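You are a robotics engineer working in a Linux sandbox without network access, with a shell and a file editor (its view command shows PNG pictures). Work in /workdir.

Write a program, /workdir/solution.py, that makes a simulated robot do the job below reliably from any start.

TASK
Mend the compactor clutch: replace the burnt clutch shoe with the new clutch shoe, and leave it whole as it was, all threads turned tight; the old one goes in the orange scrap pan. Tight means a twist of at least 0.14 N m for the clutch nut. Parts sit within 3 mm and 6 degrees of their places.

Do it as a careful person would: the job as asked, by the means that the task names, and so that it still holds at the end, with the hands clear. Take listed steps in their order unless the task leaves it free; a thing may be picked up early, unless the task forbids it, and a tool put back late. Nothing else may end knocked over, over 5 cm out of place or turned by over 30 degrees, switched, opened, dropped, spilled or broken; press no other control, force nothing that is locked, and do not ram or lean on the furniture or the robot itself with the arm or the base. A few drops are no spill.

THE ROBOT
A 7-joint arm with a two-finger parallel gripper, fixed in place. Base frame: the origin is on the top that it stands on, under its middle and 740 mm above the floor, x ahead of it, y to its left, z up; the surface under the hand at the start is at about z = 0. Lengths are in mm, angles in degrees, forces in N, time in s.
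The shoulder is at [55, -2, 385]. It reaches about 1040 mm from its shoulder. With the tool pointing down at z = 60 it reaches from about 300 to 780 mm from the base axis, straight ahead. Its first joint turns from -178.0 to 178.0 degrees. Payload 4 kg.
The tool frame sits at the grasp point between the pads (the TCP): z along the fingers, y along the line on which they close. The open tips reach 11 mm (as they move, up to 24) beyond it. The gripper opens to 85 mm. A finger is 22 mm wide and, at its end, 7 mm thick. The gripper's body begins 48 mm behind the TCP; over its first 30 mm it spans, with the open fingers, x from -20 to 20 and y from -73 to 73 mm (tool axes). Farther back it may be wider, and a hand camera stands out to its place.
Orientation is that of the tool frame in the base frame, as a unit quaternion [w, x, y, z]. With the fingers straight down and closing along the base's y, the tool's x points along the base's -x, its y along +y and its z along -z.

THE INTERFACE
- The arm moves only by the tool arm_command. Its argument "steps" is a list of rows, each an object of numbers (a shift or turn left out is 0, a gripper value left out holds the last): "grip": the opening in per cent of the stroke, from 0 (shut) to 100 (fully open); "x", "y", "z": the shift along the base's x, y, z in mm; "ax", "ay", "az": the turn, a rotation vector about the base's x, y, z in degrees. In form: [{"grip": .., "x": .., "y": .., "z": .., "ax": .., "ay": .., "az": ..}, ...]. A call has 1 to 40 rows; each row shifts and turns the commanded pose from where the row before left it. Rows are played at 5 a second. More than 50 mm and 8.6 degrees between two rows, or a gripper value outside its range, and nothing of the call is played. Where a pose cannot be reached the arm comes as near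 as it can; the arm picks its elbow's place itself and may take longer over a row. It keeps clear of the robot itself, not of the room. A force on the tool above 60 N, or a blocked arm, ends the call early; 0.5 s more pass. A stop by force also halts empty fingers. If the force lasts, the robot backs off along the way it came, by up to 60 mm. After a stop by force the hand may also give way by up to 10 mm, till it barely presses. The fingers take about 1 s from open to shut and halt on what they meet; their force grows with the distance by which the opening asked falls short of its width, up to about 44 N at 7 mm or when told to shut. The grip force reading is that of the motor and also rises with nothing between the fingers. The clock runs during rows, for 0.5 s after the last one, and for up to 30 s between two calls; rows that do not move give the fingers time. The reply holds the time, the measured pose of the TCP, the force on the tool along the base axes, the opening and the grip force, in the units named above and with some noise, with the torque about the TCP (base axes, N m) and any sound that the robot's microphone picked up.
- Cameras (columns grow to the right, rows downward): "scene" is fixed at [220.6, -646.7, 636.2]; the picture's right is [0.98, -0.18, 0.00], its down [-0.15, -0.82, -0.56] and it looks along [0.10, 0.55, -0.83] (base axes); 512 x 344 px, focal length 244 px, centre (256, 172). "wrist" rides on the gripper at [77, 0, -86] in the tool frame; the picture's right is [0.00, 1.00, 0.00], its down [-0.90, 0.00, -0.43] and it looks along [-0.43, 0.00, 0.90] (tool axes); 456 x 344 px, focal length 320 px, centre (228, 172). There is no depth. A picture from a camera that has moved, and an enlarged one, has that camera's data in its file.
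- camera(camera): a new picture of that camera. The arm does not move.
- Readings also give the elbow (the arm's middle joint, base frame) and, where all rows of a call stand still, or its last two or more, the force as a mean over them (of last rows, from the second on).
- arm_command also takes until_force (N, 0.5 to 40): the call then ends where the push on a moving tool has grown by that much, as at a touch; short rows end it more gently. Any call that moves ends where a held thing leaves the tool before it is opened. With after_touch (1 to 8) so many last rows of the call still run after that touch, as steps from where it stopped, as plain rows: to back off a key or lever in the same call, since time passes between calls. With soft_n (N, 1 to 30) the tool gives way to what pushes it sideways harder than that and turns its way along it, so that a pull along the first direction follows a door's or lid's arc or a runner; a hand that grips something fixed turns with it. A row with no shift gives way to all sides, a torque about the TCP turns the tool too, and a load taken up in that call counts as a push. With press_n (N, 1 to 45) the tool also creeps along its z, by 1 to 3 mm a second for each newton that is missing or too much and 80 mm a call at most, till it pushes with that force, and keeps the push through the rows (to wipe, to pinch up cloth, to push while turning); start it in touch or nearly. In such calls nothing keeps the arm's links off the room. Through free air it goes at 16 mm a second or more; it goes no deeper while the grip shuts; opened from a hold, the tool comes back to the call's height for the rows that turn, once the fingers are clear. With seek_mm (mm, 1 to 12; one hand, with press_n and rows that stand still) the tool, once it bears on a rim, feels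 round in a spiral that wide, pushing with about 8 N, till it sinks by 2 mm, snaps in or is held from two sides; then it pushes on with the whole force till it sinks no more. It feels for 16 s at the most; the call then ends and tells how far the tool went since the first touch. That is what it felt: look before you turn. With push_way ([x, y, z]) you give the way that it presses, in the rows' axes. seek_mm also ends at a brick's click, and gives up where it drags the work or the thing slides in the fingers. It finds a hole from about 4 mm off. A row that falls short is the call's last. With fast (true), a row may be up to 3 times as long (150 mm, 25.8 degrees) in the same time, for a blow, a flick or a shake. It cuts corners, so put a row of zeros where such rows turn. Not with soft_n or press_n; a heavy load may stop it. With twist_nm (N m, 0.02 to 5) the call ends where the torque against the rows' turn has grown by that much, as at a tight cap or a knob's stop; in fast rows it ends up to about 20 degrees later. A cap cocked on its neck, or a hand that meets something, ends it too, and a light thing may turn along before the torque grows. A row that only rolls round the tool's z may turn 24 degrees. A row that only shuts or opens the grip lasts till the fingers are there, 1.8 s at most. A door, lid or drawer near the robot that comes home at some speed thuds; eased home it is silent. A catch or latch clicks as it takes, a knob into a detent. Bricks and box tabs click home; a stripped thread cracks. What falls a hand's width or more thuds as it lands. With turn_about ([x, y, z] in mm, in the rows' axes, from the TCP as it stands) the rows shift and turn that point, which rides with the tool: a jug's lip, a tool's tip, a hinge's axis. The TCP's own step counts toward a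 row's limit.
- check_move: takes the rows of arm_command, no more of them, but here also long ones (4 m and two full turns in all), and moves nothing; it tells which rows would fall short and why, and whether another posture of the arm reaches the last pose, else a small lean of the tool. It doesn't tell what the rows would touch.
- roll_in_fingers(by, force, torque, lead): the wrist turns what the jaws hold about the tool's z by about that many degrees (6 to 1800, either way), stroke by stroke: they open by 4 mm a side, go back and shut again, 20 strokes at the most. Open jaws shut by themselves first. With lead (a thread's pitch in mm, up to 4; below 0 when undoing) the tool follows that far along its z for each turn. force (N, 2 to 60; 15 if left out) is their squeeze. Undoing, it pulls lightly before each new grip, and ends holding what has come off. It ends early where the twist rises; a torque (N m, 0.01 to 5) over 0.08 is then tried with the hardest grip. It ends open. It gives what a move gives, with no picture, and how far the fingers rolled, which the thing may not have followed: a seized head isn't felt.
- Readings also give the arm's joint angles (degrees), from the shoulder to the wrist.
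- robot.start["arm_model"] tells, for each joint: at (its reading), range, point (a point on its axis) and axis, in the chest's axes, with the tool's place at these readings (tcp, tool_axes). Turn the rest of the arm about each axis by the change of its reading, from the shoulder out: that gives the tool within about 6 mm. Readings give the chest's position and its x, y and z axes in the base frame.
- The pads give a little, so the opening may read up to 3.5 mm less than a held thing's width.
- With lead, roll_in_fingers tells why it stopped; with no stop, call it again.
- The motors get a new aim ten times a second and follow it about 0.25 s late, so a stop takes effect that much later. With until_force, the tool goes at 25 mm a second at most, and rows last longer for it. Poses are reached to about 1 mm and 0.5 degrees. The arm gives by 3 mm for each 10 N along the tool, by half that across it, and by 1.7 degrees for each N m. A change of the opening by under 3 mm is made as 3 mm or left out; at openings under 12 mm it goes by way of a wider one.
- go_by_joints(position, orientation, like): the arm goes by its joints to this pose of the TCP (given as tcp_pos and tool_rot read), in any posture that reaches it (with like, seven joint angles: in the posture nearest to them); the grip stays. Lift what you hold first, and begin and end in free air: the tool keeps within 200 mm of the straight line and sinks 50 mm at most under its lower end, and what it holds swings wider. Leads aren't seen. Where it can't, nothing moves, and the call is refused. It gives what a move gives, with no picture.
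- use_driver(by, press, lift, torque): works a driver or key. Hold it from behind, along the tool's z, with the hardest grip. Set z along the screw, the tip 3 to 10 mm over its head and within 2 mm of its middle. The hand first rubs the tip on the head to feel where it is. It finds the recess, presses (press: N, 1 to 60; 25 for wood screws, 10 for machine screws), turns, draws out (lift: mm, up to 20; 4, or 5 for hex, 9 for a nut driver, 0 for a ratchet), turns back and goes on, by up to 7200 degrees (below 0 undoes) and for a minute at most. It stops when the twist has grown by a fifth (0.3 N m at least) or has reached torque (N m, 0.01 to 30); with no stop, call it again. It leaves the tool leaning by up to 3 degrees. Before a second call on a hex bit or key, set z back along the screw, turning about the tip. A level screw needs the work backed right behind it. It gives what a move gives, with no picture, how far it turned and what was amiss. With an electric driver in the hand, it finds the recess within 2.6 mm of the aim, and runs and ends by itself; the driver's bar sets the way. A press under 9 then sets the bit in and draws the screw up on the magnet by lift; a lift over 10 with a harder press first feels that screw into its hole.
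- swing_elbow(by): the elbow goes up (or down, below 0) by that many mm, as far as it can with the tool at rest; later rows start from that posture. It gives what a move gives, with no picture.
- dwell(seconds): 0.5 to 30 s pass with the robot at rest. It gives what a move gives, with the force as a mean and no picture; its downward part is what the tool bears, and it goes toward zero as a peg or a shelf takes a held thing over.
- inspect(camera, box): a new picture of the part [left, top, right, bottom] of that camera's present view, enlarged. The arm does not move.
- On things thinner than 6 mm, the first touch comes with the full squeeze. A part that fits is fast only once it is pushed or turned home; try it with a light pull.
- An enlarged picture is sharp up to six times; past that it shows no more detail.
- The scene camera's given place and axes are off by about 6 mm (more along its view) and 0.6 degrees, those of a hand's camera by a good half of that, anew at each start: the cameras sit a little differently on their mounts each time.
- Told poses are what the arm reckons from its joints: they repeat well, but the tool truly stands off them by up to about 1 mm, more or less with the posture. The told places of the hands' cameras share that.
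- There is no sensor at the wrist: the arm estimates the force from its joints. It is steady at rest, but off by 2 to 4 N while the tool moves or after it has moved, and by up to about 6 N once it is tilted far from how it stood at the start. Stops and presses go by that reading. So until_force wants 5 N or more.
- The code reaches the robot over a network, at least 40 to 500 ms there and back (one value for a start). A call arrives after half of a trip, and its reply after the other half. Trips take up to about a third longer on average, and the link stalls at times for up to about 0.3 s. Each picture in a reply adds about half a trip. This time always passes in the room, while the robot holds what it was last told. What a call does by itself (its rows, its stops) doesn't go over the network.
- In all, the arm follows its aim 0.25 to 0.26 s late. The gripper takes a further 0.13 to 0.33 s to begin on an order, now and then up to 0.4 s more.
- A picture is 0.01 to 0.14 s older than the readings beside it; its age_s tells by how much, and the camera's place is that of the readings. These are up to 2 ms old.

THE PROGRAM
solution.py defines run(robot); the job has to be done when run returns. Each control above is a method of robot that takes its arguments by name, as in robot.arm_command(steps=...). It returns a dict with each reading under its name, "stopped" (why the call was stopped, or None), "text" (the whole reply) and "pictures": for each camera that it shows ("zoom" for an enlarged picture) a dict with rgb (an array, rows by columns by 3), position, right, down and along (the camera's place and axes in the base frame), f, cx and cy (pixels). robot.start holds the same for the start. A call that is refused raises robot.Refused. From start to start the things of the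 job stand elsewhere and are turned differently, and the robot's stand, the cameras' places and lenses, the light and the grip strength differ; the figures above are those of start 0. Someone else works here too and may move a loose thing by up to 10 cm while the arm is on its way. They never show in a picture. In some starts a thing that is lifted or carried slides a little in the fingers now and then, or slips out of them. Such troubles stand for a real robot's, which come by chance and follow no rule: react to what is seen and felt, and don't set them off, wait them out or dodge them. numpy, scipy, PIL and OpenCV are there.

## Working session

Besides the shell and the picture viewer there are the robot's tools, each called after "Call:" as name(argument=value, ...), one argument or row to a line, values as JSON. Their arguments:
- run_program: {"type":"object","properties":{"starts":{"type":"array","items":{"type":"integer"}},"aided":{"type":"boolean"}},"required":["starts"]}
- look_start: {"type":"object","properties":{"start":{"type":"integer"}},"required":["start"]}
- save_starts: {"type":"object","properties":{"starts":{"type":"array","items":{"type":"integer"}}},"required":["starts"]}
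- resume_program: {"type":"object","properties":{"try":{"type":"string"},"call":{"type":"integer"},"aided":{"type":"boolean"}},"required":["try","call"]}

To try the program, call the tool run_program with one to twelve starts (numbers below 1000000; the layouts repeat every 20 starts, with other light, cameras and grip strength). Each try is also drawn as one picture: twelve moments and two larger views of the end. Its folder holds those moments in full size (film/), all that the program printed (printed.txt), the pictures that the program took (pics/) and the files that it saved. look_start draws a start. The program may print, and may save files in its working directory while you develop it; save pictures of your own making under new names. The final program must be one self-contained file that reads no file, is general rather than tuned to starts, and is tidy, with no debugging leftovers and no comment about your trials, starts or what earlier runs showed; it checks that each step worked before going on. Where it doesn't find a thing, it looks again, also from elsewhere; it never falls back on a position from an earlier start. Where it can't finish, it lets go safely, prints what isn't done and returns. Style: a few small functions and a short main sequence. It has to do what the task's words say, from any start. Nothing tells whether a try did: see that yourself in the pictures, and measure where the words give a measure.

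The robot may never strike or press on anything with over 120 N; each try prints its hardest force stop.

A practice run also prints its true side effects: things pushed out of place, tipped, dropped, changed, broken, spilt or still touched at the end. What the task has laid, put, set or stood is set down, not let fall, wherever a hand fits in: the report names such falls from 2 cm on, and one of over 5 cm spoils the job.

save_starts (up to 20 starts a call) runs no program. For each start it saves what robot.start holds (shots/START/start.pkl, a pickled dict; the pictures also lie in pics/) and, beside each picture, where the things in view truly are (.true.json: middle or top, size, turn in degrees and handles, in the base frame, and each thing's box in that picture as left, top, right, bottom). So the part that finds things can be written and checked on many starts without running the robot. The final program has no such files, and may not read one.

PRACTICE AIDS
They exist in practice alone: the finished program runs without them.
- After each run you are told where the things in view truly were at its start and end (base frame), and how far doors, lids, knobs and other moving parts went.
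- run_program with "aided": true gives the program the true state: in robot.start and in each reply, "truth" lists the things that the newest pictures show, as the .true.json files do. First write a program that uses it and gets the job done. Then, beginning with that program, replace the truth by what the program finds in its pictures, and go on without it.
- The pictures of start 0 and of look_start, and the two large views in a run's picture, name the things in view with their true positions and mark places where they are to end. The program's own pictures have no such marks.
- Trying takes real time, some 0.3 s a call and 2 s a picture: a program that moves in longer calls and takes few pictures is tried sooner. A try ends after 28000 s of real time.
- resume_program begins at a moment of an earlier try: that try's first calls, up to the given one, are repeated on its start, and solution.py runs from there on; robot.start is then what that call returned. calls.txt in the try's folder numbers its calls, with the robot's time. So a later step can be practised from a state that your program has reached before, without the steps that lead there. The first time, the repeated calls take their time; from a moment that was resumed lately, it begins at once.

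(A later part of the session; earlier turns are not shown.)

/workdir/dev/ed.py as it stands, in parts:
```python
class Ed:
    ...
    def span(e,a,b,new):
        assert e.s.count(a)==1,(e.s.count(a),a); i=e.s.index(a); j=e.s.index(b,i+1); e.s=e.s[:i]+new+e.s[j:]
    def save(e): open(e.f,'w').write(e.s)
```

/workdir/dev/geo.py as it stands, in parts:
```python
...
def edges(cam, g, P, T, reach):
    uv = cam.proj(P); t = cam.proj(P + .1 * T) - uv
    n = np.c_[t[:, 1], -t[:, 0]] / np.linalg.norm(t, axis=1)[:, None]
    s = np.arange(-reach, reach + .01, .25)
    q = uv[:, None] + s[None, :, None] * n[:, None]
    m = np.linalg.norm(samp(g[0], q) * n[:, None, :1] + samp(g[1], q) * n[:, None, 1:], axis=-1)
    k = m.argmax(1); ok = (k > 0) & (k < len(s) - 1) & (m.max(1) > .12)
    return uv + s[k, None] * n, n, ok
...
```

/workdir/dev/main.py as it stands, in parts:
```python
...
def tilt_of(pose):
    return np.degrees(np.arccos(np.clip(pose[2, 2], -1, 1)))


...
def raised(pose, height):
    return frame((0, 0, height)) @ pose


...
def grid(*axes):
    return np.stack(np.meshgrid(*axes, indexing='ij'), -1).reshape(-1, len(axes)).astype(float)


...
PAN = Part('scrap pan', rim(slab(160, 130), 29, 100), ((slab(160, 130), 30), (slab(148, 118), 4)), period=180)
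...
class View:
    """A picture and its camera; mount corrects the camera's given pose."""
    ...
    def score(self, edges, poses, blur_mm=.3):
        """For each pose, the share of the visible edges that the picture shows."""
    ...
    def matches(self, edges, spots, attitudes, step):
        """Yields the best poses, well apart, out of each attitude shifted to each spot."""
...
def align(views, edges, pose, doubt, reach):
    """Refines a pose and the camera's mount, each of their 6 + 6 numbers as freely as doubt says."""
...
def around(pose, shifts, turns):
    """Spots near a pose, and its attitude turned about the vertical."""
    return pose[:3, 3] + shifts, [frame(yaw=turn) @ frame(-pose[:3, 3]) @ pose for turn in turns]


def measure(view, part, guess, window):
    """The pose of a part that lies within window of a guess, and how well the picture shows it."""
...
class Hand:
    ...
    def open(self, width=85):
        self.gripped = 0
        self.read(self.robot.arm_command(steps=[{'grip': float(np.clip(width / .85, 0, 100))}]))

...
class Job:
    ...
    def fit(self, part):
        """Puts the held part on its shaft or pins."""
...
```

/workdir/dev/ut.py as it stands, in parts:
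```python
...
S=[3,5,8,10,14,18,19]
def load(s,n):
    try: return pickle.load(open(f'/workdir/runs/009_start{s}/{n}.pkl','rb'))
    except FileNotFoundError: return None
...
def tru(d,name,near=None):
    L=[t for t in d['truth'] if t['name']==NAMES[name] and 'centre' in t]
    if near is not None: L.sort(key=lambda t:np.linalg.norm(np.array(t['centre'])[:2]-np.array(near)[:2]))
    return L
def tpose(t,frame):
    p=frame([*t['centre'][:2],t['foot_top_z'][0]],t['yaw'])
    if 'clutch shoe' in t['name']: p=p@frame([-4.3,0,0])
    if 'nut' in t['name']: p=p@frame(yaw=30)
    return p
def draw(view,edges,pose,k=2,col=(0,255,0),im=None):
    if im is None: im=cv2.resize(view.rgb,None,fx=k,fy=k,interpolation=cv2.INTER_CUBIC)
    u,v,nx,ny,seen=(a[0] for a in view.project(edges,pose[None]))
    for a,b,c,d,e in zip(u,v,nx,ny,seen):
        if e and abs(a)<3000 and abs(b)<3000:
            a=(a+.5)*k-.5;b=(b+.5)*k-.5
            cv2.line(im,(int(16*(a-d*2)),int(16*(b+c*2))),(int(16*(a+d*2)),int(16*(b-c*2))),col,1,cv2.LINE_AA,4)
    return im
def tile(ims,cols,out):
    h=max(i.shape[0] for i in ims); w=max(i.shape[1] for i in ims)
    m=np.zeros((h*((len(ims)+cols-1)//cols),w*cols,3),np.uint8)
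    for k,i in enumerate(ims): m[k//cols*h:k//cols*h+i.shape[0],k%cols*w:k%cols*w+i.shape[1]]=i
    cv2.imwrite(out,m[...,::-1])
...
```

```bash
cd /workdir; sed -n 420,900p dev/main.py
```

```text
        self.read(self.robot.go_by_joints(position=self.pose[:3, 3].tolist(), orientation=turn.tolist(),
                                          like=[float(bearing), 25, 0, 90, 0, 65, float(roll)]))

    def open(self, width=85):
        self.gripped = 0
        self.read(self.robot.arm_command(steps=[{'grip': float(np.clip(width / .85, 0, 100))}]))

    def close(self, width):
        """Shuts the fingers on something that wide."""
        self.open(0)
        if abs(self.width - width) > 4:
            self.open(self.width + 12)
            raise Lost('the fingers missed it')
        self.gripped = self.width

    def roll(self, way, **options):
        """Turns the nut on (way 1) or off (way -1) for some strokes; tells why it stopped."""
        self.gripped = 0
        return self.read(self.robot.roll_in_fingers(by=1800 * way, lead=PITCH * way, force=20, **options)) or ''

    def picture(self, point=None, radius=0, camera='wrist'):
        """A whole picture, or an enlarged one of what lies within radius of a point."""
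        if point is None:
            return self.robot.camera(camera=camera)['pictures'][camera]
        view = self.first_views[camera]
        if camera == 'wrist':
            point = place(self.first_pose @ inv(self.pose), point)
        half = view.size / 2 * np.clip(2 * radius * view.scale(point) / view.size[1], 1 / 6, 1)
        middle = np.clip(view.pixels(point), half, view.size - half)
        box = np.r_[middle - half, middle + half].round().astype(int).tolist()
        return self.robot.inspect(camera=camera, box=box)['pictures']['zoom']

    def look(self, point=None, radius=0, camera='wrist'):
        return View(self.picture(point, radius, camera), self.mount * (camera == 'wrist'))


# ---------------------------------------------------------------- the bench

class Bench:
    """Where the known things are, and a map of heights round the clutch."""
    CELL, CELLS = 2, 450

    def __init__(self, centre):
        self.poses, self.wood = {}, None
        self.corner = centre[:2] - self.CELL * self.CELLS / 2
        self.cells = self.corner + self.CELL * grid(range(self.CELLS), range(self.CELLS))
        self.clutter = np.zeros((self.CELLS, self.CELLS), np.float32)

    def index(self, points):
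        return np.clip((points[:, :2] - self.corner) / self.CELL + .5, 0, self.CELLS - 1).astype(np.int32)

    def at(self, layer, points):
        return layer[tuple(self.index(points).T)]

    def grown(self, layer, margin):
        side = 2 * round(margin / self.CELL) + 1
        return cv2.dilate(layer, cv2.getStructuringElement(cv2.MORPH_ELLIPSE, (side, side)))

    def depth(self, mask):
        """How far each cell lies inside a mask."""
        return self.CELL * cv2.distanceTransform(np.uint8(mask), cv2.DIST_L2, 5)

    def known(self, without=None):
        """The heights of the known things."""
        heights = np.zeros_like(self.clutter)
        for part, pose in self.poses.items():
            layer = np.zeros_like(heights)
            for outline, top in part.solids * (part is not without):
                corners = place(pose, np.c_[outline, np.full(len(outline), top)])
                cv2.fillPoly(layer, [self.index(corners)[:, ::-1].copy()], float(corners[:, 2].mean()))
            heights = np.maximum(heights, layer)
        return heights

    def obstacles(self, without=None):
        return np.maximum(self.known(without), self.clutter)

    def shows_wood(self, view, points):
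        return norm(view.colours(points)[:, 1:] - self.wood, axis=1) < .17

    def learn_wood(self, views):
        ring = place(self.poses[BASE], np.c_[np.vstack([slab(200, 180), arc(130)]), np.zeros(70)])
        self.wood = np.nanmedian(np.vstack([view.colours(ring) for view in views]), 0)[1:]

    def learn_clutter(self, views):
        """Whatever is neither wood nor a known thing counts as a slope as steep as the leaflet."""
        ground = np.c_[self.cells, np.zeros(len(self.cells))]
        wood = np.zeros(len(ground), bool)
        for view in views:
            x, y = ((view.pixels(ground) - view.centre) / view.focal).T
            behind_fingers = (y > .1) & (abs(x) > .3)
            wood |= self.shows_wood(view, ground) & ~behind_fingers
        wood = cv2.medianBlur(np.uint8(wood).reshape(self.clutter.shape), 5)
        free = wood | np.uint8(self.grown(self.known(), 10) > 0)
        _, regions = cv2.connectedComponents(np.uint8(self.depth(free) > 6))
        free = self.grown(np.uint8(regions == regions[self.CELLS // 2, self.CELLS // 2]), 6)
        self.clutter = 2 * self.depth(free == 0)

    def resting_spots(self, view, part, step):
        """Places in a view where something lies that may be this part."""
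        side = np.arange(0, self.CELL * self.CELLS, step)
        spots = self.corner + grid(side, side)
        spots = np.c_[spots, self.at(self.known(part), spots)][self.at(self.clutter, spots) < 40]
        spots = spots[~np.isnan(view.colours(spots)[:, 0])]
        ring = arc(min(.7 * part.radius, 9), sides=4)[:4]
        wood = sum(self.shows_wood(view, spots + (x, y, 8)).astype(int) for x, y in ring)
        spots = spots[wood < 3]
        for other, pose in self.poses.items():
            if other is not part and other.edges is part.edges:
                apart = norm(view.pixels(spots) - view.pixels(pose[:3, 3]), axis=1)
                spots = spots[apart > 12 * view.scale(pose[:3, 3])]
        return spots

    def free_spot(self, part, avoid):
        """A place on bare wood within easy reach, near the clutch and apart from other things."""
        gap = self.depth(self.obstacles(part) == 0).ravel() - part.radius
        for spot in avoid:
            gap = np.minimum(gap, norm(self.cells - spot, axis=1) - part.radius - 30)
        reach = norm(self.cells - ARM_AXIS, axis=1)
        cost = norm(self.cells - self.poses[BASE][:2, 3], axis=1) + 8 * np.maximum(0, 35 - gap)
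        cost[(gap < 10) | (reach < 280) | (reach > 680)] = np.inf
        if np.isinf(cost.min()):
            raise Stuck(f'there is no room for the {part.name}')
        return self.cells[cost.argmin()]

    def crowding(self, part):
        """A function that tells how tightly points of the hand stand among all but this part."""
        heights = self.obstacles(part)
        layers = [(self.grown(heights, margin), cost) for margin, cost in ((2, 3), (4, .7), (10, .4), (24, .2))]

        def crowding(points):
            buried = np.maximum(self.at(heights, points) - points[:, 2], 0).max()
            near = sum(cost for layer, cost in layers if (self.at(layer, points) > points[:, 2]).any())
            return near + (20 + buried) * (buried > 0)
        return crowding


# ---------------------------------------------------------------- the job

@dataclass
class Grip:
    tool: np.ndarray  # the tool's pose in the part's frame
    width: float
    opening: float
    square: bool      # whether the part can go into the clutch held so
    cost: float


def grips(part):
    """All ways to take a part: squarely, or leaning, higher up and with less room."""
    height, beyond = part.pinch
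    for (turn, width, x), lean, higher, slack in product(part.spans, (0, -20, 20), (0, 3, 6), (12, 6)):
        if higher <= height - 1:
            aim = frame((x, 0, height), turn, (0, lean)) @ frame((0, 0, tip_depth(width) - beyond + higher))
            square = lean == 0 and width == part.spans[0][1]
            cost = 4 * (not square) + abs(lean) / 10 + higher / 3 + (slack < 12)
            yield Grip(aim @ DOWN, width, min(width + slack, 85), square, cost)


def awkwardness(tool):
    _, _, _, roll, *lean = to_polar(tool)
    return abs(roll) / 180 + 5 * (abs(roll) > 165) + (norm(lean) / 30) ** 4


class Job:
    def __init__(self, robot):
        self.hand, self.bench, self.poses = Hand(robot), None, {}
        self.seats = {}                     # where each part belongs in the clutch
        self.grip = self.held = None        # how the part in the hand is taken, and its pose in the tool

    # -------- finding things

    def sight(self, part, guess, window=6, least=STILL_THERE, camera='wrist'):
        """The pose of a part near a guess, from an enlarged picture, or None."""
        middle = place(guess, part.edges[:, 0].mean(0))
        view = self.hand.look(middle, part.radius + window + 5, camera)
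        pose, score = measure(view, part, guess, window)
        if score < least or part in (SHOE, BURNT) and freshness(view, pose) * (1 if part is SHOE else -1) < -.2:
            return None
        return pose

    def track(self, part):
        pose = self.sight(part, self.poses[part])
        if pose is None:
            raise Lost(f'the {part.name} has moved', part)
        self.poses[part] = pose
        return pose

    def spot(self, part, view, spots, step, camera='wrist'):
        """Takes a close look at the likeliest places of a part in a view; tells whether it is at one."""
        attitudes = [frame(yaw=turn) for turn in np.arange(0, part.period or 1, 90 * step / part.radius)]
        for guess in islice(view.matches(part.edges[::2], spots, attitudes, step), 3):
            pose = self.sight(part, guess, 2 * step, FOUND, camera)
            if pose is not None:
                self.poses[part] = pose
                return True
        return False

    def look_around(self, point, z):
        for roll in (-135, -45, 45, 135):
            self.hand.move(above(point, z, roll))
            yield self.hand.look()

    def search(self, part):
        """Looks for a part from where the hand is, then from higher up and from other places."""
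        centre, here = self.poses[BASE][:3, 3], self.hand.pose[:3, 3]
        step = float(np.clip(part.radius / 10, 2, 8))
        self.hand.travel(self.hand.pose)
        if not self.hand.gripped:
            self.hand.open()
        view = self.hand.look()
        if self.spot(part, view, self.bench.resting_spots(view, part, step), step):
            return
        others = [point for point in place(frame(centre), np.c_[arc(170, sides=6)[:6], np.zeros(6)])
                  if self.bench.at(self.bench.clutter, point[None]) == 0]
        for point, z in [(here, max(here[2], 250)), (centre, OVERVIEW)] + [(point, 300) for point in others]:
            for view in self.look_around(point, z):
                if self.spot(part, view, self.bench.resting_spots(view, part, step), step):
                    return
        raise Stuck(f'the {part.name} is nowhere to be seen')

    def find_clutch(self):
        """Finds the red drum with the scene camera, or else by sweeping the hand's camera."""
        spots = grid(np.arange(-700, 850, 6), np.arange(-800, 800, 6), [DRUM.seat])
        spots = spots[abs(norm(spots[:, :2] - ARM_AXIS, axis=1) - 480) < 270]

        def sees_drum(camera):
            view = self.hand.look(camera=camera)
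            colours = np.array([view.colours(spots + (x, y, 33)) for x, y in arc(44, sides=6)[:6]])
            red = (colours[..., 1] > .3) & (colours[..., 2] < -.3)
            return self.spot(DRUM, view, spots[red.sum(0) >= 3], 6, camera)

        for bearing in (None, 0, -40, 40, -80, 80):
            if bearing is not None:
                self.hand.move(from_polar(bearing, 420, OVERVIEW, 0, 0, -15))
            if sees_drum('scene') or sees_drum('wrist'):
                self.hand.move(above(self.poses[DRUM][:, 3], OVERVIEW))
                if sees_drum('wrist'):
                    return
        raise Stuck('the clutch is nowhere to be seen')

    def calibrate(self):
        """Fixes the clutch's axis and the mount of the hand's camera from pictures all round the drum."""
        self.hand.straighten()
        drum, pictures = frame((*self.poses[DRUM][:2, 3], DRUM.seat)), []
        for z, roll in ((280, 0), (165, -120), (165, -60), (165, 60), (165, 120), (165, 0)):
            self.hand.move(above(drum[:, 3], z, roll))
            pictures.append(self.hand.picture(raised(drum, 30)[:3, 3], 90))
        drum, self.hand.mount = align([View(picture) for picture in pictures], WHOLE_STACK, drum,
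                                      (5, 5, 0, 0, 0, 0, 3, 3, 6, .4, .4, .4), 5)
        views = [View(picture, self.hand.mount) for picture in pictures]
        if min(view.score(WHOLE_STACK, drum[None])[0] for view in views) < STILL_THERE:
            raise Stuck('the clutch does not look as expected')
        centre = np.r_[drum[:2, 3], 0]
        self.bench = Bench(centre)
        self.poses = self.bench.poses
        turns = [frame(yaw=turn) for turn in range(180)]
        self.poses[BASE] = next(views[0].matches(BASE.edges, centre[None], turns, 2))
        for part in (NUT, WASHER, DRUM, KEEPER):
            self.poses[part] = self.seats[part] = frame(centre + (0, 0, part.seat), azimuth(centre))
        self.track(NUT)

    def survey(self):
        """Finds the pan, the new shoe and the bare wood round the clutch."""
        self.hand.move(above(self.poses[BASE][:, 3], OVERVIEW))
        views = list(self.look_around(self.poses[BASE][:, 3], OVERVIEW))
        self.bench.learn_wood(views)
        self.search(PAN)
        self.search(SHOE)
        self.bench.learn_clutter(views)

    def find_burnt_shoe(self):
        """Finds the three shoes on the open hub; the new one is to take the place of the darkest."""
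        hub = frame(raised(self.poses[BASE], SHOE.seat)[:3, 3])
        for roll in (0, 90, -90):
            self.hand.travel(above(hub[:, 3], 0, roll), 45)
            view = self.hand.look(hub[:3, 3] + (0, 0, 18), 65)
            pose = next(view.matches(THREE_SHOES, hub[None, :3, 3], [frame(yaw=t) for t in range(120)], 1))
            pose, _ = align([view], THREE_SHOES, pose, (.3, .3, 0, 0, 0, 2), 1)
            seats = sorted((hub @ frame(yaw=yaw_of(pose) + turn) @ frame((PIN_CIRCLE, 0, 0)) for turn in (0, 120, 240)),
                           key=lambda seat: freshness(view, seat))
            if freshness(view, seats[0]) < 0 < freshness(view, seats[1]):
                self.poses.update(zip((BURNT, *SOUND_SHOES), seats))
                self.seats[SHOE] = seats[0]
                return
        raise Stuck('no single burnt shoe is to be seen')

    # -------- taking and placing

    def easiest(self, part, options):
        """Of (tool pose, grip, cost, result), the result of the freest pose that the arm reaches."""
        crowding = self.bench.crowding(part)
        costs = [cost + awkwardness(tool) + crowding(place(tool, hand_points(grip.width, grip.opening)))
                 for tool, grip, cost, _ in options]
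        for k in np.argsort(costs)[:60]:
            if self.hand.reaches(options[k][0]):
                return options[k][3]
        raise Stuck(f'the arm cannot reach the place of the {part.name}')

    def pick(self, part):
        """Takes a part from where it lies, looking again on the way down, and lifts it clear."""
        pose, seat, hand = self.poses[part], self.seats.get(part), self.hand
        later = (lambda grip: 0) if seat is None or part is NUT else (lambda grip: awkwardness(seat @ grip.tool))
        self.grip = grip = self.easiest(part, [(pose @ g.tool, g, g.cost + later(g), g) for g in grips(part)])
        hand.travel(pose @ grip.tool)
        hand.open(grip.opening)
        for height in (50, 0, 0):
            if not hand.feel(raised(self.track(part) @ grip.tool, height)):
                raise Lost('something is in the way of the fingers')
        if part is NUT and norm((self.poses[NUT] - self.poses[BASE])[:2, 3]) < 4:
            self.unscrew()
        hand.close(grip.width)
        self.held = inv(grip.tool)
        hand.travel(hand.pose, self.hang(part))

    def unscrew(self):
        for _ in range(TRIES):
            if 'come off' in self.hand.roll(-1):
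                return
        raise Lost('the nut did not come off')

    def hang(self, part):
        """How far the held part or the fingers hang below the TCP."""
        return max(25, self.grip.tool[2, 3])

    def check_hold(self, part):
        """Measures how the part sits in the fingers; tells whether it could be seen there."""
        pose = self.sight(part, self.hand.pose @ self.held, 8)
        if pose is not None:
            self.held = inv(self.hand.pose) @ pose
        return pose is not None

    def lower(self, part, goal, slack=2.5):
        """Lowers the held part until it bears on something; tells whether that is at its goal."""
        tool = goal @ inv(self.held)
        self.hand.feel(raised(tool, 5), 3) and self.hand.feel(raised(tool, -5), 1, 6)
        return (self.hand.pose @ self.held)[2, 3] < goal[2, 3] + slack

    def hover(self, part, goal, height):
        """Carries the held part to that height over its goal, allowing for how it sits in the fingers."""
        self.hand.travel(goal @ inv(self.held), self.hang(part))
        self.hand.feel(raised(goal @ inv(self.held), height))
        seen = self.check_hold(part)
        return self.hand.feel(raised(goal @ inv(self.held), height)) and seen

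    def let_go(self, part):
        """Opens the fingers, rises, and checks that the part has stayed."""
        self.poses[part] = self.hand.pose @ self.held
        self.hand.open(self.grip.opening)
        self.hand.travel(self.hand.pose)
        self.poses[part] = frame(self.poses[part][:3, 3], yaw_of(self.poses[part]))
        return self.track(part)

    def easiest_goal(self, part, goals):
        return self.easiest(part, [(goal @ inv(self.held), self.grip, 0, goal) for goal in goals])

    def park(self, part):
        """Sets the held part down on bare wood."""
        tried = []
        while len(tried) < TRIES:
            tried.append(self.bench.free_spot(part, tried))
            goal = self.easiest_goal(part, [frame((*tried[-1], 0), turn) for turn in range(0, 360, 15)])
            self.hover(part, goal, 40)
            if self.lower(part, goal, 5):
                self.let_go(part)
                return True
        raise Stuck(f'there is no room for the {part.name}')

    def scrap(self, part):
        """Sets the held part down in the pan, wherever that stands by then."""
        places = [frame((x, y, 4), turn) for x in (0, -10, 10) for y in (0, -25, 25) for turn in (90, 270)]
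        goal = self.easiest_goal(part, [self.poses[PAN] @ spot for spot in places])
        spot = inv(self.poses[PAN]) @ goal
        self.hover(part, goal, 50)
        goal = frame((*self.track(PAN)[:2, 3], 0), yaw_of(self.poses[PAN])) @ spot
        if not (self.hand.feel(raised(goal @ inv(self.held), 35)) and self.lower(part, goal, 5)):
            return False
        self.let_go(part)
        self.track(PAN)
        return True

    def fit(self, part):
        """Puts the held part on its shaft or pins."""
        seat = self.seats[part]
        entry = 26 if part is SHOE else CLEAR - 5 - seat[2, 3]
        if self.grip.square and self.hover(part, seat, entry) and self.lower(part, seat):
            self.check_seat(part, self.let_go(part))
            return True
        return False

    def check_seat(self, part, pose):
        if norm((pose - self.seats[part])[:3, 3]) > 2.8 or tilt_of(pose) > 4:
            raise Lost(f'the {part.name} is not home')

    def screw_on(self, nut):
        """Sets the held nut on its thread and turns it tight."""
        start = raised(self.seats[nut], THREAD_START - nut.seat)
        start = self.easiest_goal(nut, [start @ frame(yaw=turn) for turn in range(0, 360, 15)])
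        if not (self.grip.square and self.hover(nut, start, 10) and self.lower(nut, start, 1.8)):
            return False
        for _ in range(TRIES):
            stop = self.hand.roll(1, torque=TIGHT)
            if stop or (self.hand.pose @ self.held)[2, 3] < nut.seat - 2:
                break
        self.check_seat(nut, self.let_go(nut))
        if 'torque asked' not in stop:
            raise Lost('the nut is not tight')
        return True

    def bring(self, part, put):
        """Takes a part and puts it away; takes it anew if it will not go, and finds it if it gets lost."""
        missing = None
        for _ in range(TRIES):
            try:
                if missing:
                    self.search(missing)
                missing = None
                if not self.hand.gripped:
                    self.pick(part)
                if put(part) or put(part):
                    return
                self.park(part)
            except Lost as trouble:
                print(f'{part.name}: {trouble}')
                missing = trouble.thing or part
        raise Stuck(f'the {part.name} could not be placed')

    def withdraw(self):
        """Sets down whatever is still held, and takes the hand clear."""
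        if self.hand.gripped:
            self.hand.feel(raised(self.hand.pose, -self.hand.pose[2, 3]), 3)
            self.hand.open(self.hand.width + 10)
        self.hand.travel(self.hand.pose, 100)


def run(robot):
    job = Job(robot)
    try:
        job.find_clutch()
        job.calibrate()
        job.survey()
        for part in (NUT, WASHER, DRUM, KEEPER):
            job.bring(part, job.park)
        job.find_burnt_shoe()
        job.bring(BURNT, job.scrap)
        for part in (SHOE, KEEPER, DRUM, WASHER):
            job.bring(part, job.fit)
        job.bring(NUT, job.screw_on)
        print('The clutch has its new shoe, the nut is tight and the burnt shoe is in the pan.')
    except (Stuck, Lost, robot.Refused) as trouble:
        print(f'Not done: {trouble}.')
    job.withdraw()
```

```bash
cd /workdir; cat dev/spy.py; cat dev/ed.py; cat dev/t6.py; cat dev/ut.py; cat dev/low.py; ls runs
```

```text
# ======== development logging
import sys as _sys, time as _time, pickle as _pickle, traceback as _tb
np.set_printoptions(precision=1, suppress=True, linewidth=220)
_LOG = None; _EV = []; _TRUTH = [None]; _N = [0]
def _log(*a): print(*a, file=_LOG)
_NAMES = {'nut': 'clutch nut', 'washer': 'thick clutch washer', 'keeper plate': 'shoe keeper plate', 'drum': 'clutch drum', 'new shoe': 'clutch shoe', 'burnt shoe': 'burnt clutch shoe', 'scrap pan': 'orange scrap pan'}
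def _ps(p): return '%s y%.0f t%.1f' % (p[:3, 3], yaw_of(p), tilt_of(p))
class _Spy:
    def __init__(s, r): s._r = r; s.start = r.start; s.Refused = r.Refused
    def __getattr__(s, name):
        def call(**kw):
            _N[0] += 1
            if _HOOK: _HOOK(s._r, name, kw)
            rep = getattr(s._r, name)(**kw)
            if rep.get('truth'): _TRUTH[0] = rep['truth']
            if 'tcp_pos' in rep:
                T = frame(rep['tcp_pos']); T[:3, :3] = Rotation.from_quat(np.roll(rep['tool_rot'], -1)).as_matrix(); P = to_polar(T)
                known = ('clock','tcp_pos','tool_rot','force','torque','grip_width','finger_force','joint angles','elbow','chest','joints allow','mean force','stopped')
                extra = [l for l in rep['text'].split('\n') if not l.startswith(known) and l != rep['stopped']]
                st = (rep['stopped'] or '').replace("the force on the tool changed by as much as was asked; the commanded pose now lies on the row's line, as far along as the tool got", 'touch')
                _log('    #%d %s%s t=%.0f %s roll=%.0f lean=%s F=%s w=%.1f ff=%.0f q=%s %s %s' % (_N[0], name[:4], '*' if 'until_force' in kw else '', rep['clock'], rep['tcp_pos'], P[3], P[4:], rep['force'], rep['grip_width'], rep['finger_force'], np.round(rep['joint angles']).astype(int), 'STOP:' + st if st else '', extra or ''))
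                if st and st != 'touch' and 'come off' not in st and 'torque asked' not in st: _EV.append('#%d STOP %s z=%.0f' % (_N[0], st[:50], rep['tcp_pos'][2]))
                if any('heard' in l or 'reach' in l for l in extra): _EV.append('#%d %s' % (_N[0], ' '.join(l[:40] for l in extra if 'heard' in l or 'reach' in l)))
            elif name == 'check_move' and 'short' in rep['text']: _log('    #%d check' % _N[0], rep['text'][:150])
            return rep
        return call
_HOOK = None
_measure = measure
def measure(view, part, guess, window, *a, **k):
    pose, score = _measure(view, part, guess, window, *a, **k)
    tr = ''
    if _TRUTH[0]:
        L = sorted((t for t in _TRUTH[0] if t['name'] == _NAMES.get(part.name) and 'centre' in t), key=lambda t: norm(np.array(t['centre']) - pose[:3, 3]))
        if L: tr = 'TRUE %s foot %s y%s t%s' % (L[0]['centre'], L[0]['foot_top_z'][0], L[0]['yaw'], L[0]['tilt'])
    _log('  #%d see %s %s d=%s score %.2f %s %s' % (_N[0], part.name, _ps(pose), (pose - guess)[:3, 3], score, 'fresh %.2f' % freshness(view, pose) if part in (SHOE, BURNT) else '', tr))
    if score < .65:
        _pickle.dump((np.uint8(view.rgb), view.pose, view.focal, view.centre, part.name, guess, window, pose, score), open('low%03d.pkl' % _N[0], 'wb'))
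    return pose, score
def _wrap(cls, name):
    f = getattr(cls, name)
    def g(self, *a, **k):
        arg = a[0].name if a and isinstance(a[0], Part) else ''
        _log('%s %s' % (name, arg))
        if name == 'search' and _N[0] and getattr(self, '_surveyed', 0): _EV.append('#%d search %s' % (_N[0], arg))
        try: r = f(self, *a, **k)
        except Lost as e:
            _log('LOST in', name, e); raise
        if name == 'survey':
            self._surveyed = 1
            o = self.bench.obstacles(); cv2.imwrite('map.png', cv2.applyColorMap(np.uint8(np.clip(np.sqrt(o) * 18, 0, 255)), cv2.COLORMAP_TURBO)[::-1, ::-1])
        if name == 'calibrate': _log('  mount', self.hand.mount.round(2).tolist(), 'base', _ps(self.poses[BASE]))
        if name == 'easiest' and isinstance(r, Grip):
            _log('  grip', _ps(r.tool @ DOWN), r.width, r.opening, r.square, r.cost)
            if r.cost: _EV.append('#%d %s grip w%d o%d t%.0f c%.1f' % (_N[0], arg, r.width, r.opening, tilt_of(r.tool @ DOWN), r.cost))
        if name == 'check_hold':
            d = self.grip.tool @ self.held; _log('  hold', _ps(d), r)
            if not r or norm(d[:3, 3]) > 2 or tilt_of(d) > 2: _EV.append('#%d %s hold %s %s' % (_N[0], arg, _ps(d), r))
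        if name == 'lower':
            gap = (self.hand.pose @ self.held)[2, 3] - a[1][2, 3]; _log('  lowered gap %.1f' % gap, r)
            if not r: _EV.append('#%d %s hung %.1f' % (_N[0], arg, gap))
        return r
    setattr(cls, name, g)
for _n in 'find_clutch calibrate survey search pick park scrap fit screw_on easiest check_hold lower find_burnt_shoe withdraw'.split(): _wrap(Job, _n)
_run = run
def run(robot):
    global _LOG
    _LOG = open('log.txt', 'w', buffering=1); t = _time.process_time()
    try: _run(_Spy(robot))
    except Exception: _tb.print_exc(file=_LOG); print(_tb.format_exc()[-500:])
    _log('EVENTS', '; '.join(_EV)); print('; '.join(_EV)[:700], 'cpu %.0f' % (_time.process_time() - t))
class Ed:
    def __init__(e,f='/workdir/dev/main.py'): e.f=f; e.s=open(f).read()
    def rep(e,a,b):
        assert e.s.count(a)==1,(e.s.count(a),a); e.s=e.s.replace(a,b)
    def span(e,a,b,new):
        assert e.s.count(a)==1,(e.s.count(a),a); i=e.s.index(a); j=e.s.index(b,i+1); e.s=e.s[:i]+new+e.s[j:]
    def save(e): open(e.f,'w').write(e.s)
import sys; sys.path.insert(0,'dev')
from main import *; import ut, time, pickle
from ut import load,S,tru,tpose
M=pickle.load(open('dev/mount2.pkl','rb'))
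P=dict(nut=NUT,washer=WASHER,keeper=KEEPER,drum=DRUM,shoe=SHOE,burnt=BURNT,pan=PAN)
cases=[(n,f+'_'+k) for n,f in [('nut','nut'),('washer','washer'),('keeper','plate'),('drum','drum')] for k in ('on','held','held2','at','hover')]+[('shoe','shoe_'+k) for k in ('hover','at','held')]+[('burnt','burnt_hover'),('burnt','burnt_held'),('pan','pan160'),('pan','pan70')]
if len(sys.argv)>1: cases=[c for c in cases if c[0] in sys.argv[1:]]
rng=np.random.default_rng(0)
for name,f in cases:
    R=[];Q=[];t0=time.time()
    for s in S:
        d=load(s,f)
        if d is None: continue
        t=tru(d,name,d['tcp'])
        if not t or (name!='pan' and np.linalg.norm(np.array(t[0]['centre'][:2])-d['tcp'][:2])>10): continue
        p0=tpose(t[0],frame); p0[:2,3]+=M[s][1][:2,3]-tru(load(s,'cal0'),'drum')[0]['centre'][:2]
        v=View(d['pic'],M[s][0]); part=P[name]; out=[]
        for k in range(5):
            g=p0@frame([*rng.uniform(-3,3,2),rng.uniform(-1,6) if 'held' in f else rng.uniform(-2,2)],rng.uniform(-20,20)*bool(part.period))
            out.append(measure(v,part,g,8 if 'held' in f else 6))
        ref=max(out,key=lambda o:o[1])[0]
        for p,sc in out:
            e=(p-ref)[:3,3]; R.append([norm(e[:2]),abs(e[2]),tilt_of(p),abs((yaw_of(p)-yaw_of(ref)+30)%60-30)]); Q.append(sc)
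    print('%-7s %-13s'%(name,f),len(R),'max xy,z,tilt,yaw',np.max(R,0),'bad',int((np.array(R)[:,0]>.6).sum()),'score %.2f'%min(Q),'%.2fs'%((time.time()-t0)/len(R)))
import pickle, numpy as np, cv2
from scipy.spatial.transform import Rotation
np.set_printoptions(precision=2, suppress=True, linewidth=200)
S=[3,5,8,10,14,18,19]
def load(s,n):
    try: return pickle.load(open(f'/workdir/runs/009_start{s}/{n}.pkl','rb'))
    except FileNotFoundError: return None
NAMES=dict(nut='clutch nut',washer='thick clutch washer',keeper='shoe keeper plate',drum='clutch drum',shoe='clutch shoe',burnt='burnt clutch shoe',pan='orange scrap pan')
def tru(d,name,near=None):
    L=[t for t in d['truth'] if t['name']==NAMES[name] and 'centre' in t]
    if near is not None: L.sort(key=lambda t:np.linalg.norm(np.array(t['centre'])[:2]-np.array(near)[:2]))
    return L
def tpose(t,frame):
    p=frame([*t['centre'][:2],t['foot_top_z'][0]],t['yaw'])
    if 'clutch shoe' in t['name']: p=p@frame([-4.3,0,0])
    if 'nut' in t['name']: p=p@frame(yaw=30)
    return p
def draw(view,edges,pose,k=2,col=(0,255,0),im=None):
    if im is None: im=cv2.resize(view.rgb,None,fx=k,fy=k,interpolation=cv2.INTER_CUBIC)
    u,v,nx,ny,seen=(a[0] for a in view.project(edges,pose[None]))
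    for a,b,c,d,e in zip(u,v,nx,ny,seen):
        if e and abs(a)<3000 and abs(b)<3000:
            a=(a+.5)*k-.5;b=(b+.5)*k-.5
            cv2.line(im,(int(16*(a-d*2)),int(16*(b+c*2))),(int(16*(a+d*2)),int(16*(b-c*2))),col,1,cv2.LINE_AA,4)
    return im
def tile(ims,cols,out):
    h=max(i.shape[0] for i in ims); w=max(i.shape[1] for i in ims)
    m=np.zeros((h*((len(ims)+cols-1)//cols),w*cols,3),np.uint8)
    for k,i in enumerate(ims): m[k//cols*h:k//cols*h+i.shape[0],k%cols*w:k%cols*w+i.shape[1]]=i
    cv2.imwrite(out,m[...,::-1])
def yaw(p): return np.degrees(np.arctan2(p[1,0],p[0,0]))
def tilt(p): return np.degrees(np.arccos(np.clip(p[2,2],-1,1)))
import sys; sys.path.insert(0,'dev')
import main; from main import *; import ut, pickle
def getlow(f):
    rgb,pose,focal,centre,name,guess,window,p,score=pickle.load(open(f,'rb'))
    v=View.__new__(View); v.rgb=np.float32(rgb); v.pose,v.focal,v.centre=pose,focal,centre; v.size=np.array(rgb.shape[1::-1]); v.fields={}
    part=[x for x in vars(main).values() if isinstance(x,Part) and x.name==name][0]
    return v,part,guess,window,p,score
if __name__=='__main__':
    ims=[]
    for f in sys.argv[1:]:
        v,part,guess,window,p,score=getlow(f)
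        p2,s2=measure(v,part,guess,window)
        print(f,part.name,'was %.2f now %.2f at guess %.2f'%(score,s2,v.score(part.edges,guess[None])[0]),p2[:3,3].round(1),round(yaw_of(p2)),round(tilt_of(p2),1))
        im=ut.draw(v,part.edges,p2,1,im=np.uint8(v.rgb)); cv2.putText(im,'%s %s %.2f'%(f[5:],part.name,s2),(3,12),0,.4,(255,255,0)); ims.append(im)
    ut.tile(ims,min(4,len(ims)),'dev/a.png')
002_start11
003_start5
004_start5
005_start5
006_start5
007_start5
008_start1
008_start13
008_start17
008_start2
008_start5
008_start7
009_start10
009_start14
009_start18
009_start19
009_start3
009_start4
009_start5
009_start8
010_start5
011_start8
```

```bash
cd /workdir; cat > dev/e1.py <<'EOF'
from ed import Ed
e=Ed()
e.span("def measure(view, part, guess, window):","def freshness",'''def measure(view, part, guess, window):
    """The pose of a part that lies within window of a guess, and how well the picture shows it."""
    step = max(.8, part.radius / 30, window / 8)
    turn, spin = 60 * step / part.radius, bool(part.period)
    wide, near = np.arange(-window, window + .1, step), step * np.linspace(-1, 1, 5)
    depths = [0] if part.radius < 30 or part is PAN else [0, -3, -6]
    turns = np.arange(-30, 30, turn) if spin else [0]
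    pose = next(view.matches(part.edges[::2], *around(guess, grid(wide, wide, depths), turns), step))
    turns = turn * np.linspace(-2, 2, 9) if spin else [0]
    pose = next(view.matches(part.edges, *around(pose, grid(near, near, [0]), turns), step / 2))
    loose = part is not PAN
    level, leaning = (align([view], part.edges, pose, (3, 3, 3 * loose, lean, lean, 3 * spin), step / 1.5)[0]
                      for lean in (0, 4 * loose))
    scores = view.score(part.edges, np.array([level, leaning]))
    tipped = tilt_of(inv(guess) @ leaning) > 3 and scores[1] > scores[0]
    return (leaning, scores[1]) if tipped else (level, scores[0])


''')
e.save()
EOF
cd dev && python e1.py && cd .. && python dev/t6.py drum burnt shoe keeper pan
```

```text
keeper  plate_on      35 max xy,z,tilt,yaw [0.21 0.29 0.   0.  ] bad 0 score 0.74 0.04s
keeper  plate_held    35 max xy,z,tilt,yaw [0.32 0.34 0.   0.  ] bad 0 score 0.71 0.04s
keeper  plate_held2   35 max xy,z,tilt,yaw [0.67 0.51 0.   0.  ] bad 3 score 0.72 0.04s
keeper  plate_at      35 max xy,z,tilt,yaw [0.12 0.15 0.   0.  ] bad 0 score 0.69 0.04s
keeper  plate_hover   35 max xy,z,tilt,yaw [0.6  0.66 0.   0.  ] bad 0 score 0.76 0.04s
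drum    drum_on       35 max xy,z,tilt,yaw [3.07 3.87 0.   0.  ] bad 1 score 0.77 0.03s
drum    drum_held     35 max xy,z,tilt,yaw [2.59 1.95 0.   0.  ] bad 1 score 0.63 0.03s
drum    drum_held2    35 max xy,z,tilt,yaw [2.9  2.12 0.   0.  ] bad 1 score 0.68 0.03s
drum    drum_at       35 max xy,z,tilt,yaw [0.04 0.07 0.   0.  ] bad 0 score 0.82 0.03s
drum    drum_hover    35 max xy,z,tilt,yaw [2.85 3.21 0.   0.  ] bad 1 score 0.73 0.03s
shoe    shoe_hover    30 max xy,z,tilt,yaw [0.11 0.21 0.   0.01] bad 0 score 0.92 0.08s
shoe    shoe_at       30 max xy,z,tilt,yaw [0.11 0.15 0.   0.02] bad 0 score 0.88 0.08s
shoe    shoe_held     30 max xy,z,tilt,yaw [0.08 0.1  0.   0.03] bad 0 score 0.87 0.10s
burnt   burnt_hover   35 max xy,z,tilt,yaw [0.16 0.27 0.   0.06] bad 0 score 0.66 0.08s
burnt   burnt_held    35 max xy,z,tilt,yaw [0.16 0.21 0.   0.02] bad 0 score 0.80 0.10s
pan     pan160        35 max xy,z,tilt,yaw [3.14 3.16 0.   0.43] bad 13 score 0.93 0.04s
pan     pan70         35 max xy,z,tilt,yaw [5.31 2.74 0.   1.68] bad 17 score 0.38 0.05s
```

```bash
cd /workdir; cat > dev/e1.py <<'EOF'
from ed import Ed
e=Ed()
e.span("def measure(view, part, guess, window):","def freshness",'''def settle(view, part, guess, window):
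    """The best fit of a part near a guess, by a coarse grid, a fine grid and alignment, with its score."""
    step = max(.8, part.radius / 30, window / 8)
    turn, spin = 60 * step / part.radius, bool(part.period)
    wide, near = np.arange(-window, window + .1, step), step * np.linspace(-1, 1, 5)
    turns = np.arange(-30, 30, turn) if spin else [0]
    pose = next(view.matches(part.edges, *around(guess, grid(wide, wide, [0]), turns), step))
    turns = turn * np.linspace(-2, 2, 9) if spin else [0]
    pose = next(view.matches(part.edges, *around(pose, grid(near, near, [0]), turns), step / 2))
    level, leaning = (align([view], part.edges, pose, (3, 3, 3, lean, lean, 3 * spin), step / 1.5)[0] for lean in (0, 4))
    scores = view.score(part.edges, np.array([level, leaning]))
    tipped = tilt_of(inv(guess) @ leaning) > 3 and scores[1] > scores[0]
    return (leaning, scores[1]) if tipped else (level, scores[0])


def measure(view, part, guess, window):
    """The pose of a part that lies within window of a guess, and how well the picture shows it."""
    return max((settle(view, part, raised(guess, z), window) for z in (0, 2.5, -2.5, -5)), key=lambda fit: fit[1])


''')
e.save()
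EOF
cd dev && python e1.py && cd .. && python dev/t6.py
cat > dev/t7.py <<'EOF'
import sys; sys.path.insert(0,'dev')
from main import *; import ut, time, pickle
from ut import load,S,tru,tpose
M=pickle.load(open('dev/mount2.pkl','rb'))
ims=[]
for s in S[:3]:
  for f in ('pan160','pan70'):
    d=load(s,f); t=tru(d,'pan'); p0=tpose(t[0],frame); v=View(d['pic'],M[s][0])
    p,sc=measure(v,PAN,p0,6); print(s,f,d['tcp'],p0[:3,3].round(1),p[:3,3].round(1),sc,t[0])
    ims.append(ut.draw(v,PAN.edges,p0,1,im=np.uint8(v.rgb)))
ut.tile(ims,2,'dev/a.png')
EOF
python dev/t7.py
```

```text
nut     nut_on        35 max xy,z,tilt,yaw [0.47 0.91 0.   0.44] bad 0 score 0.89 0.19s
nut     nut_held      35 max xy,z,tilt,yaw [0.58 0.83 0.   0.67] bad 0 score 0.82 0.21s
nut     nut_held2     35 max xy,z,tilt,yaw [0.42 0.59 0.   0.54] bad 0 score 0.81 0.19s
nut     nut_at        35 max xy,z,tilt,yaw [0.26 0.38 0.   0.75] bad 0 score 0.92 0.18s
nut     nut_hover     35 max xy,z,tilt,yaw [0.28 0.51 0.   0.51] bad 0 score 0.88 0.20s
washer  washer_on     35 max xy,z,tilt,yaw [0.16 0.28 0.   0.  ] bad 0 score 0.69 0.11s
washer  washer_held   35 max xy,z,tilt,yaw [0.6  0.91 0.   0.  ] bad 0 score 0.84 0.14s
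washer  washer_held2  35 max xy,z,tilt,yaw [0.6  0.81 0.   0.  ] bad 1 score 0.69 0.14s
washer  washer_at     35 max xy,z,tilt,yaw [0.21 0.27 0.   0.  ] bad 0 score 0.81 0.12s
washer  washer_hover  35 max xy,z,tilt,yaw [0.12 0.21 0.   0.  ] bad 0 score 0.86 0.12s
keeper  plate_on      35 max xy,z,tilt,yaw [0.2  0.33 0.   0.  ] bad 0 score 0.75 0.09s
keeper  plate_held    35 max xy,z,tilt,yaw [0.39 0.35 0.   0.  ] bad 0 score 0.72 0.10s
keeper  plate_held2   35 max xy,z,tilt,yaw [0.09 0.15 0.   0.  ] bad 0 score 0.73 0.10s
keeper  plate_at      35 max xy,z,tilt,yaw [0.7  0.82 0.   0.  ] bad 1 score 0.69 0.09s
keeper  plate_hover   35 max xy,z,tilt,yaw [0.3  0.32 0.   0.  ] bad 0 score 0.76 0.09s
drum    drum_on       35 max xy,z,tilt,yaw [0.06 0.12 0.   0.  ] bad 0 score 0.87 0.08s
drum    drum_held     35 max xy,z,tilt,yaw [0.15 0.14 0.   0.  ] bad 0 score 0.78 0.09s
drum    drum_held2    35 max xy,z,tilt,yaw [0.26 0.21 0.   0.  ] bad 0 score 0.78 0.09s
drum    drum_at       35 max xy,z,tilt,yaw [0.21 0.21 0.   0.  ] bad 0 score 0.82 0.08s
drum    drum_hover    35 max xy,z,tilt,yaw [0.15 0.18 0.   0.  ] bad 0 score 0.84 0.08s
shoe    shoe_hover    30 max xy,z,tilt,yaw [0.12 0.2  0.   0.01] bad 0 score 0.92 0.18s
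shoe    shoe_at       30 max xy,z,tilt,yaw [0.1  0.12 0.   0.05] bad 0 score 0.88 0.19s
shoe    shoe_held     30 max xy,z,tilt,yaw [0.37 0.51 0.   0.15] bad 0 score 0.87 0.23s
burnt   burnt_hover   35 max xy,z,tilt,yaw [0.09 0.15 0.   0.02] bad 0 score 0.66 0.19s
burnt   burnt_held    35 max xy,z,tilt,yaw [0.35 0.43 0.   0.08] bad 0 score 0.80 0.23s
pan     pan160        35 max xy,z,tilt,yaw [3.55 4.15 0.   0.62] bad 4 score 0.94 0.10s
pan     pan70         35 max xy,z,tilt,yaw [6.37 3.38 0.   0.48] bad 5 score 0.57 0.12s
3 pan160 [7.0, -303.8, 159.8] [   7. -304.    0.] [   8.  -304.    -2.6] 0.9831712341308594 {'name': 'orange scrap pan', 'centre': [7.0, -304.0, 15.0], 'size': [160.0, 130.0, 30.0], 'yaw': 135.0, 'tilt': 0, 'foot_top_z': [0.0, 30.0]}
3 pan70 [7.6, -302.6, 69.0] [   7. -304.    0.] [   9.9 -301.2   -1.9] 0.77773681640625 {'name': 'orange scrap pan', 'centre': [7.0, -304.0, 15.0], 'size': [160.0, 130.0, 30.0], 'yaw': 135.0, 'tilt': 0, 'foot_top_z': [0.0, 30.0]}
5 pan160 [729.1, 10.1, 160.4] [730.  10.   0.] [729.8   9.5  -2.4] 0.9862267303466797 {'name': 'orange scrap pan', 'centre': [730.0, 10.0, 15.0], 'size': [160.0, 130.0, 30.0], 'yaw': 0.0, 'tilt': 0, 'foot_top_z': [0.0, 30.0]}
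5 pan70 [728.9, 10.2, 69.3] [730.  10.   0.] [729.7  10.   -0.6] 0.7894768524169922 {'name': 'orange scrap pan', 'centre': [730.0, 10.0, 15.0], 'size': [160.0, 130.0, 30.0], 'yaw': 0.0, 'tilt': 0, 'foot_top_z': [0.0, 30.0]}
8 pan160 [680.1, 260.2, 160.2] [680. 260.   0.] [678.8 261.8  -2.2] 0.9923348999023438 {'name': 'orange scrap pan', 'centre': [680.0, 260.0, 15.0], 'size': [160.0, 130.0, 30.0], 'yaw': 0.0, 'tilt': 0, 'foot_top_z': [0.0, 30.0]}
8 pan70 [679.4, 259.9, 68.5] [680. 260.   0.] [679.6 262.   -1. ] 0.769823989868164 {'name': 'orange scrap pan', 'centre': [680.0, 260.0, 15.0], 'size': [160.0, 130.0, 30.0], 'yaw': 0.0, 'tilt': 0, 'foot_top_z': [0.0, 30.0]}
```

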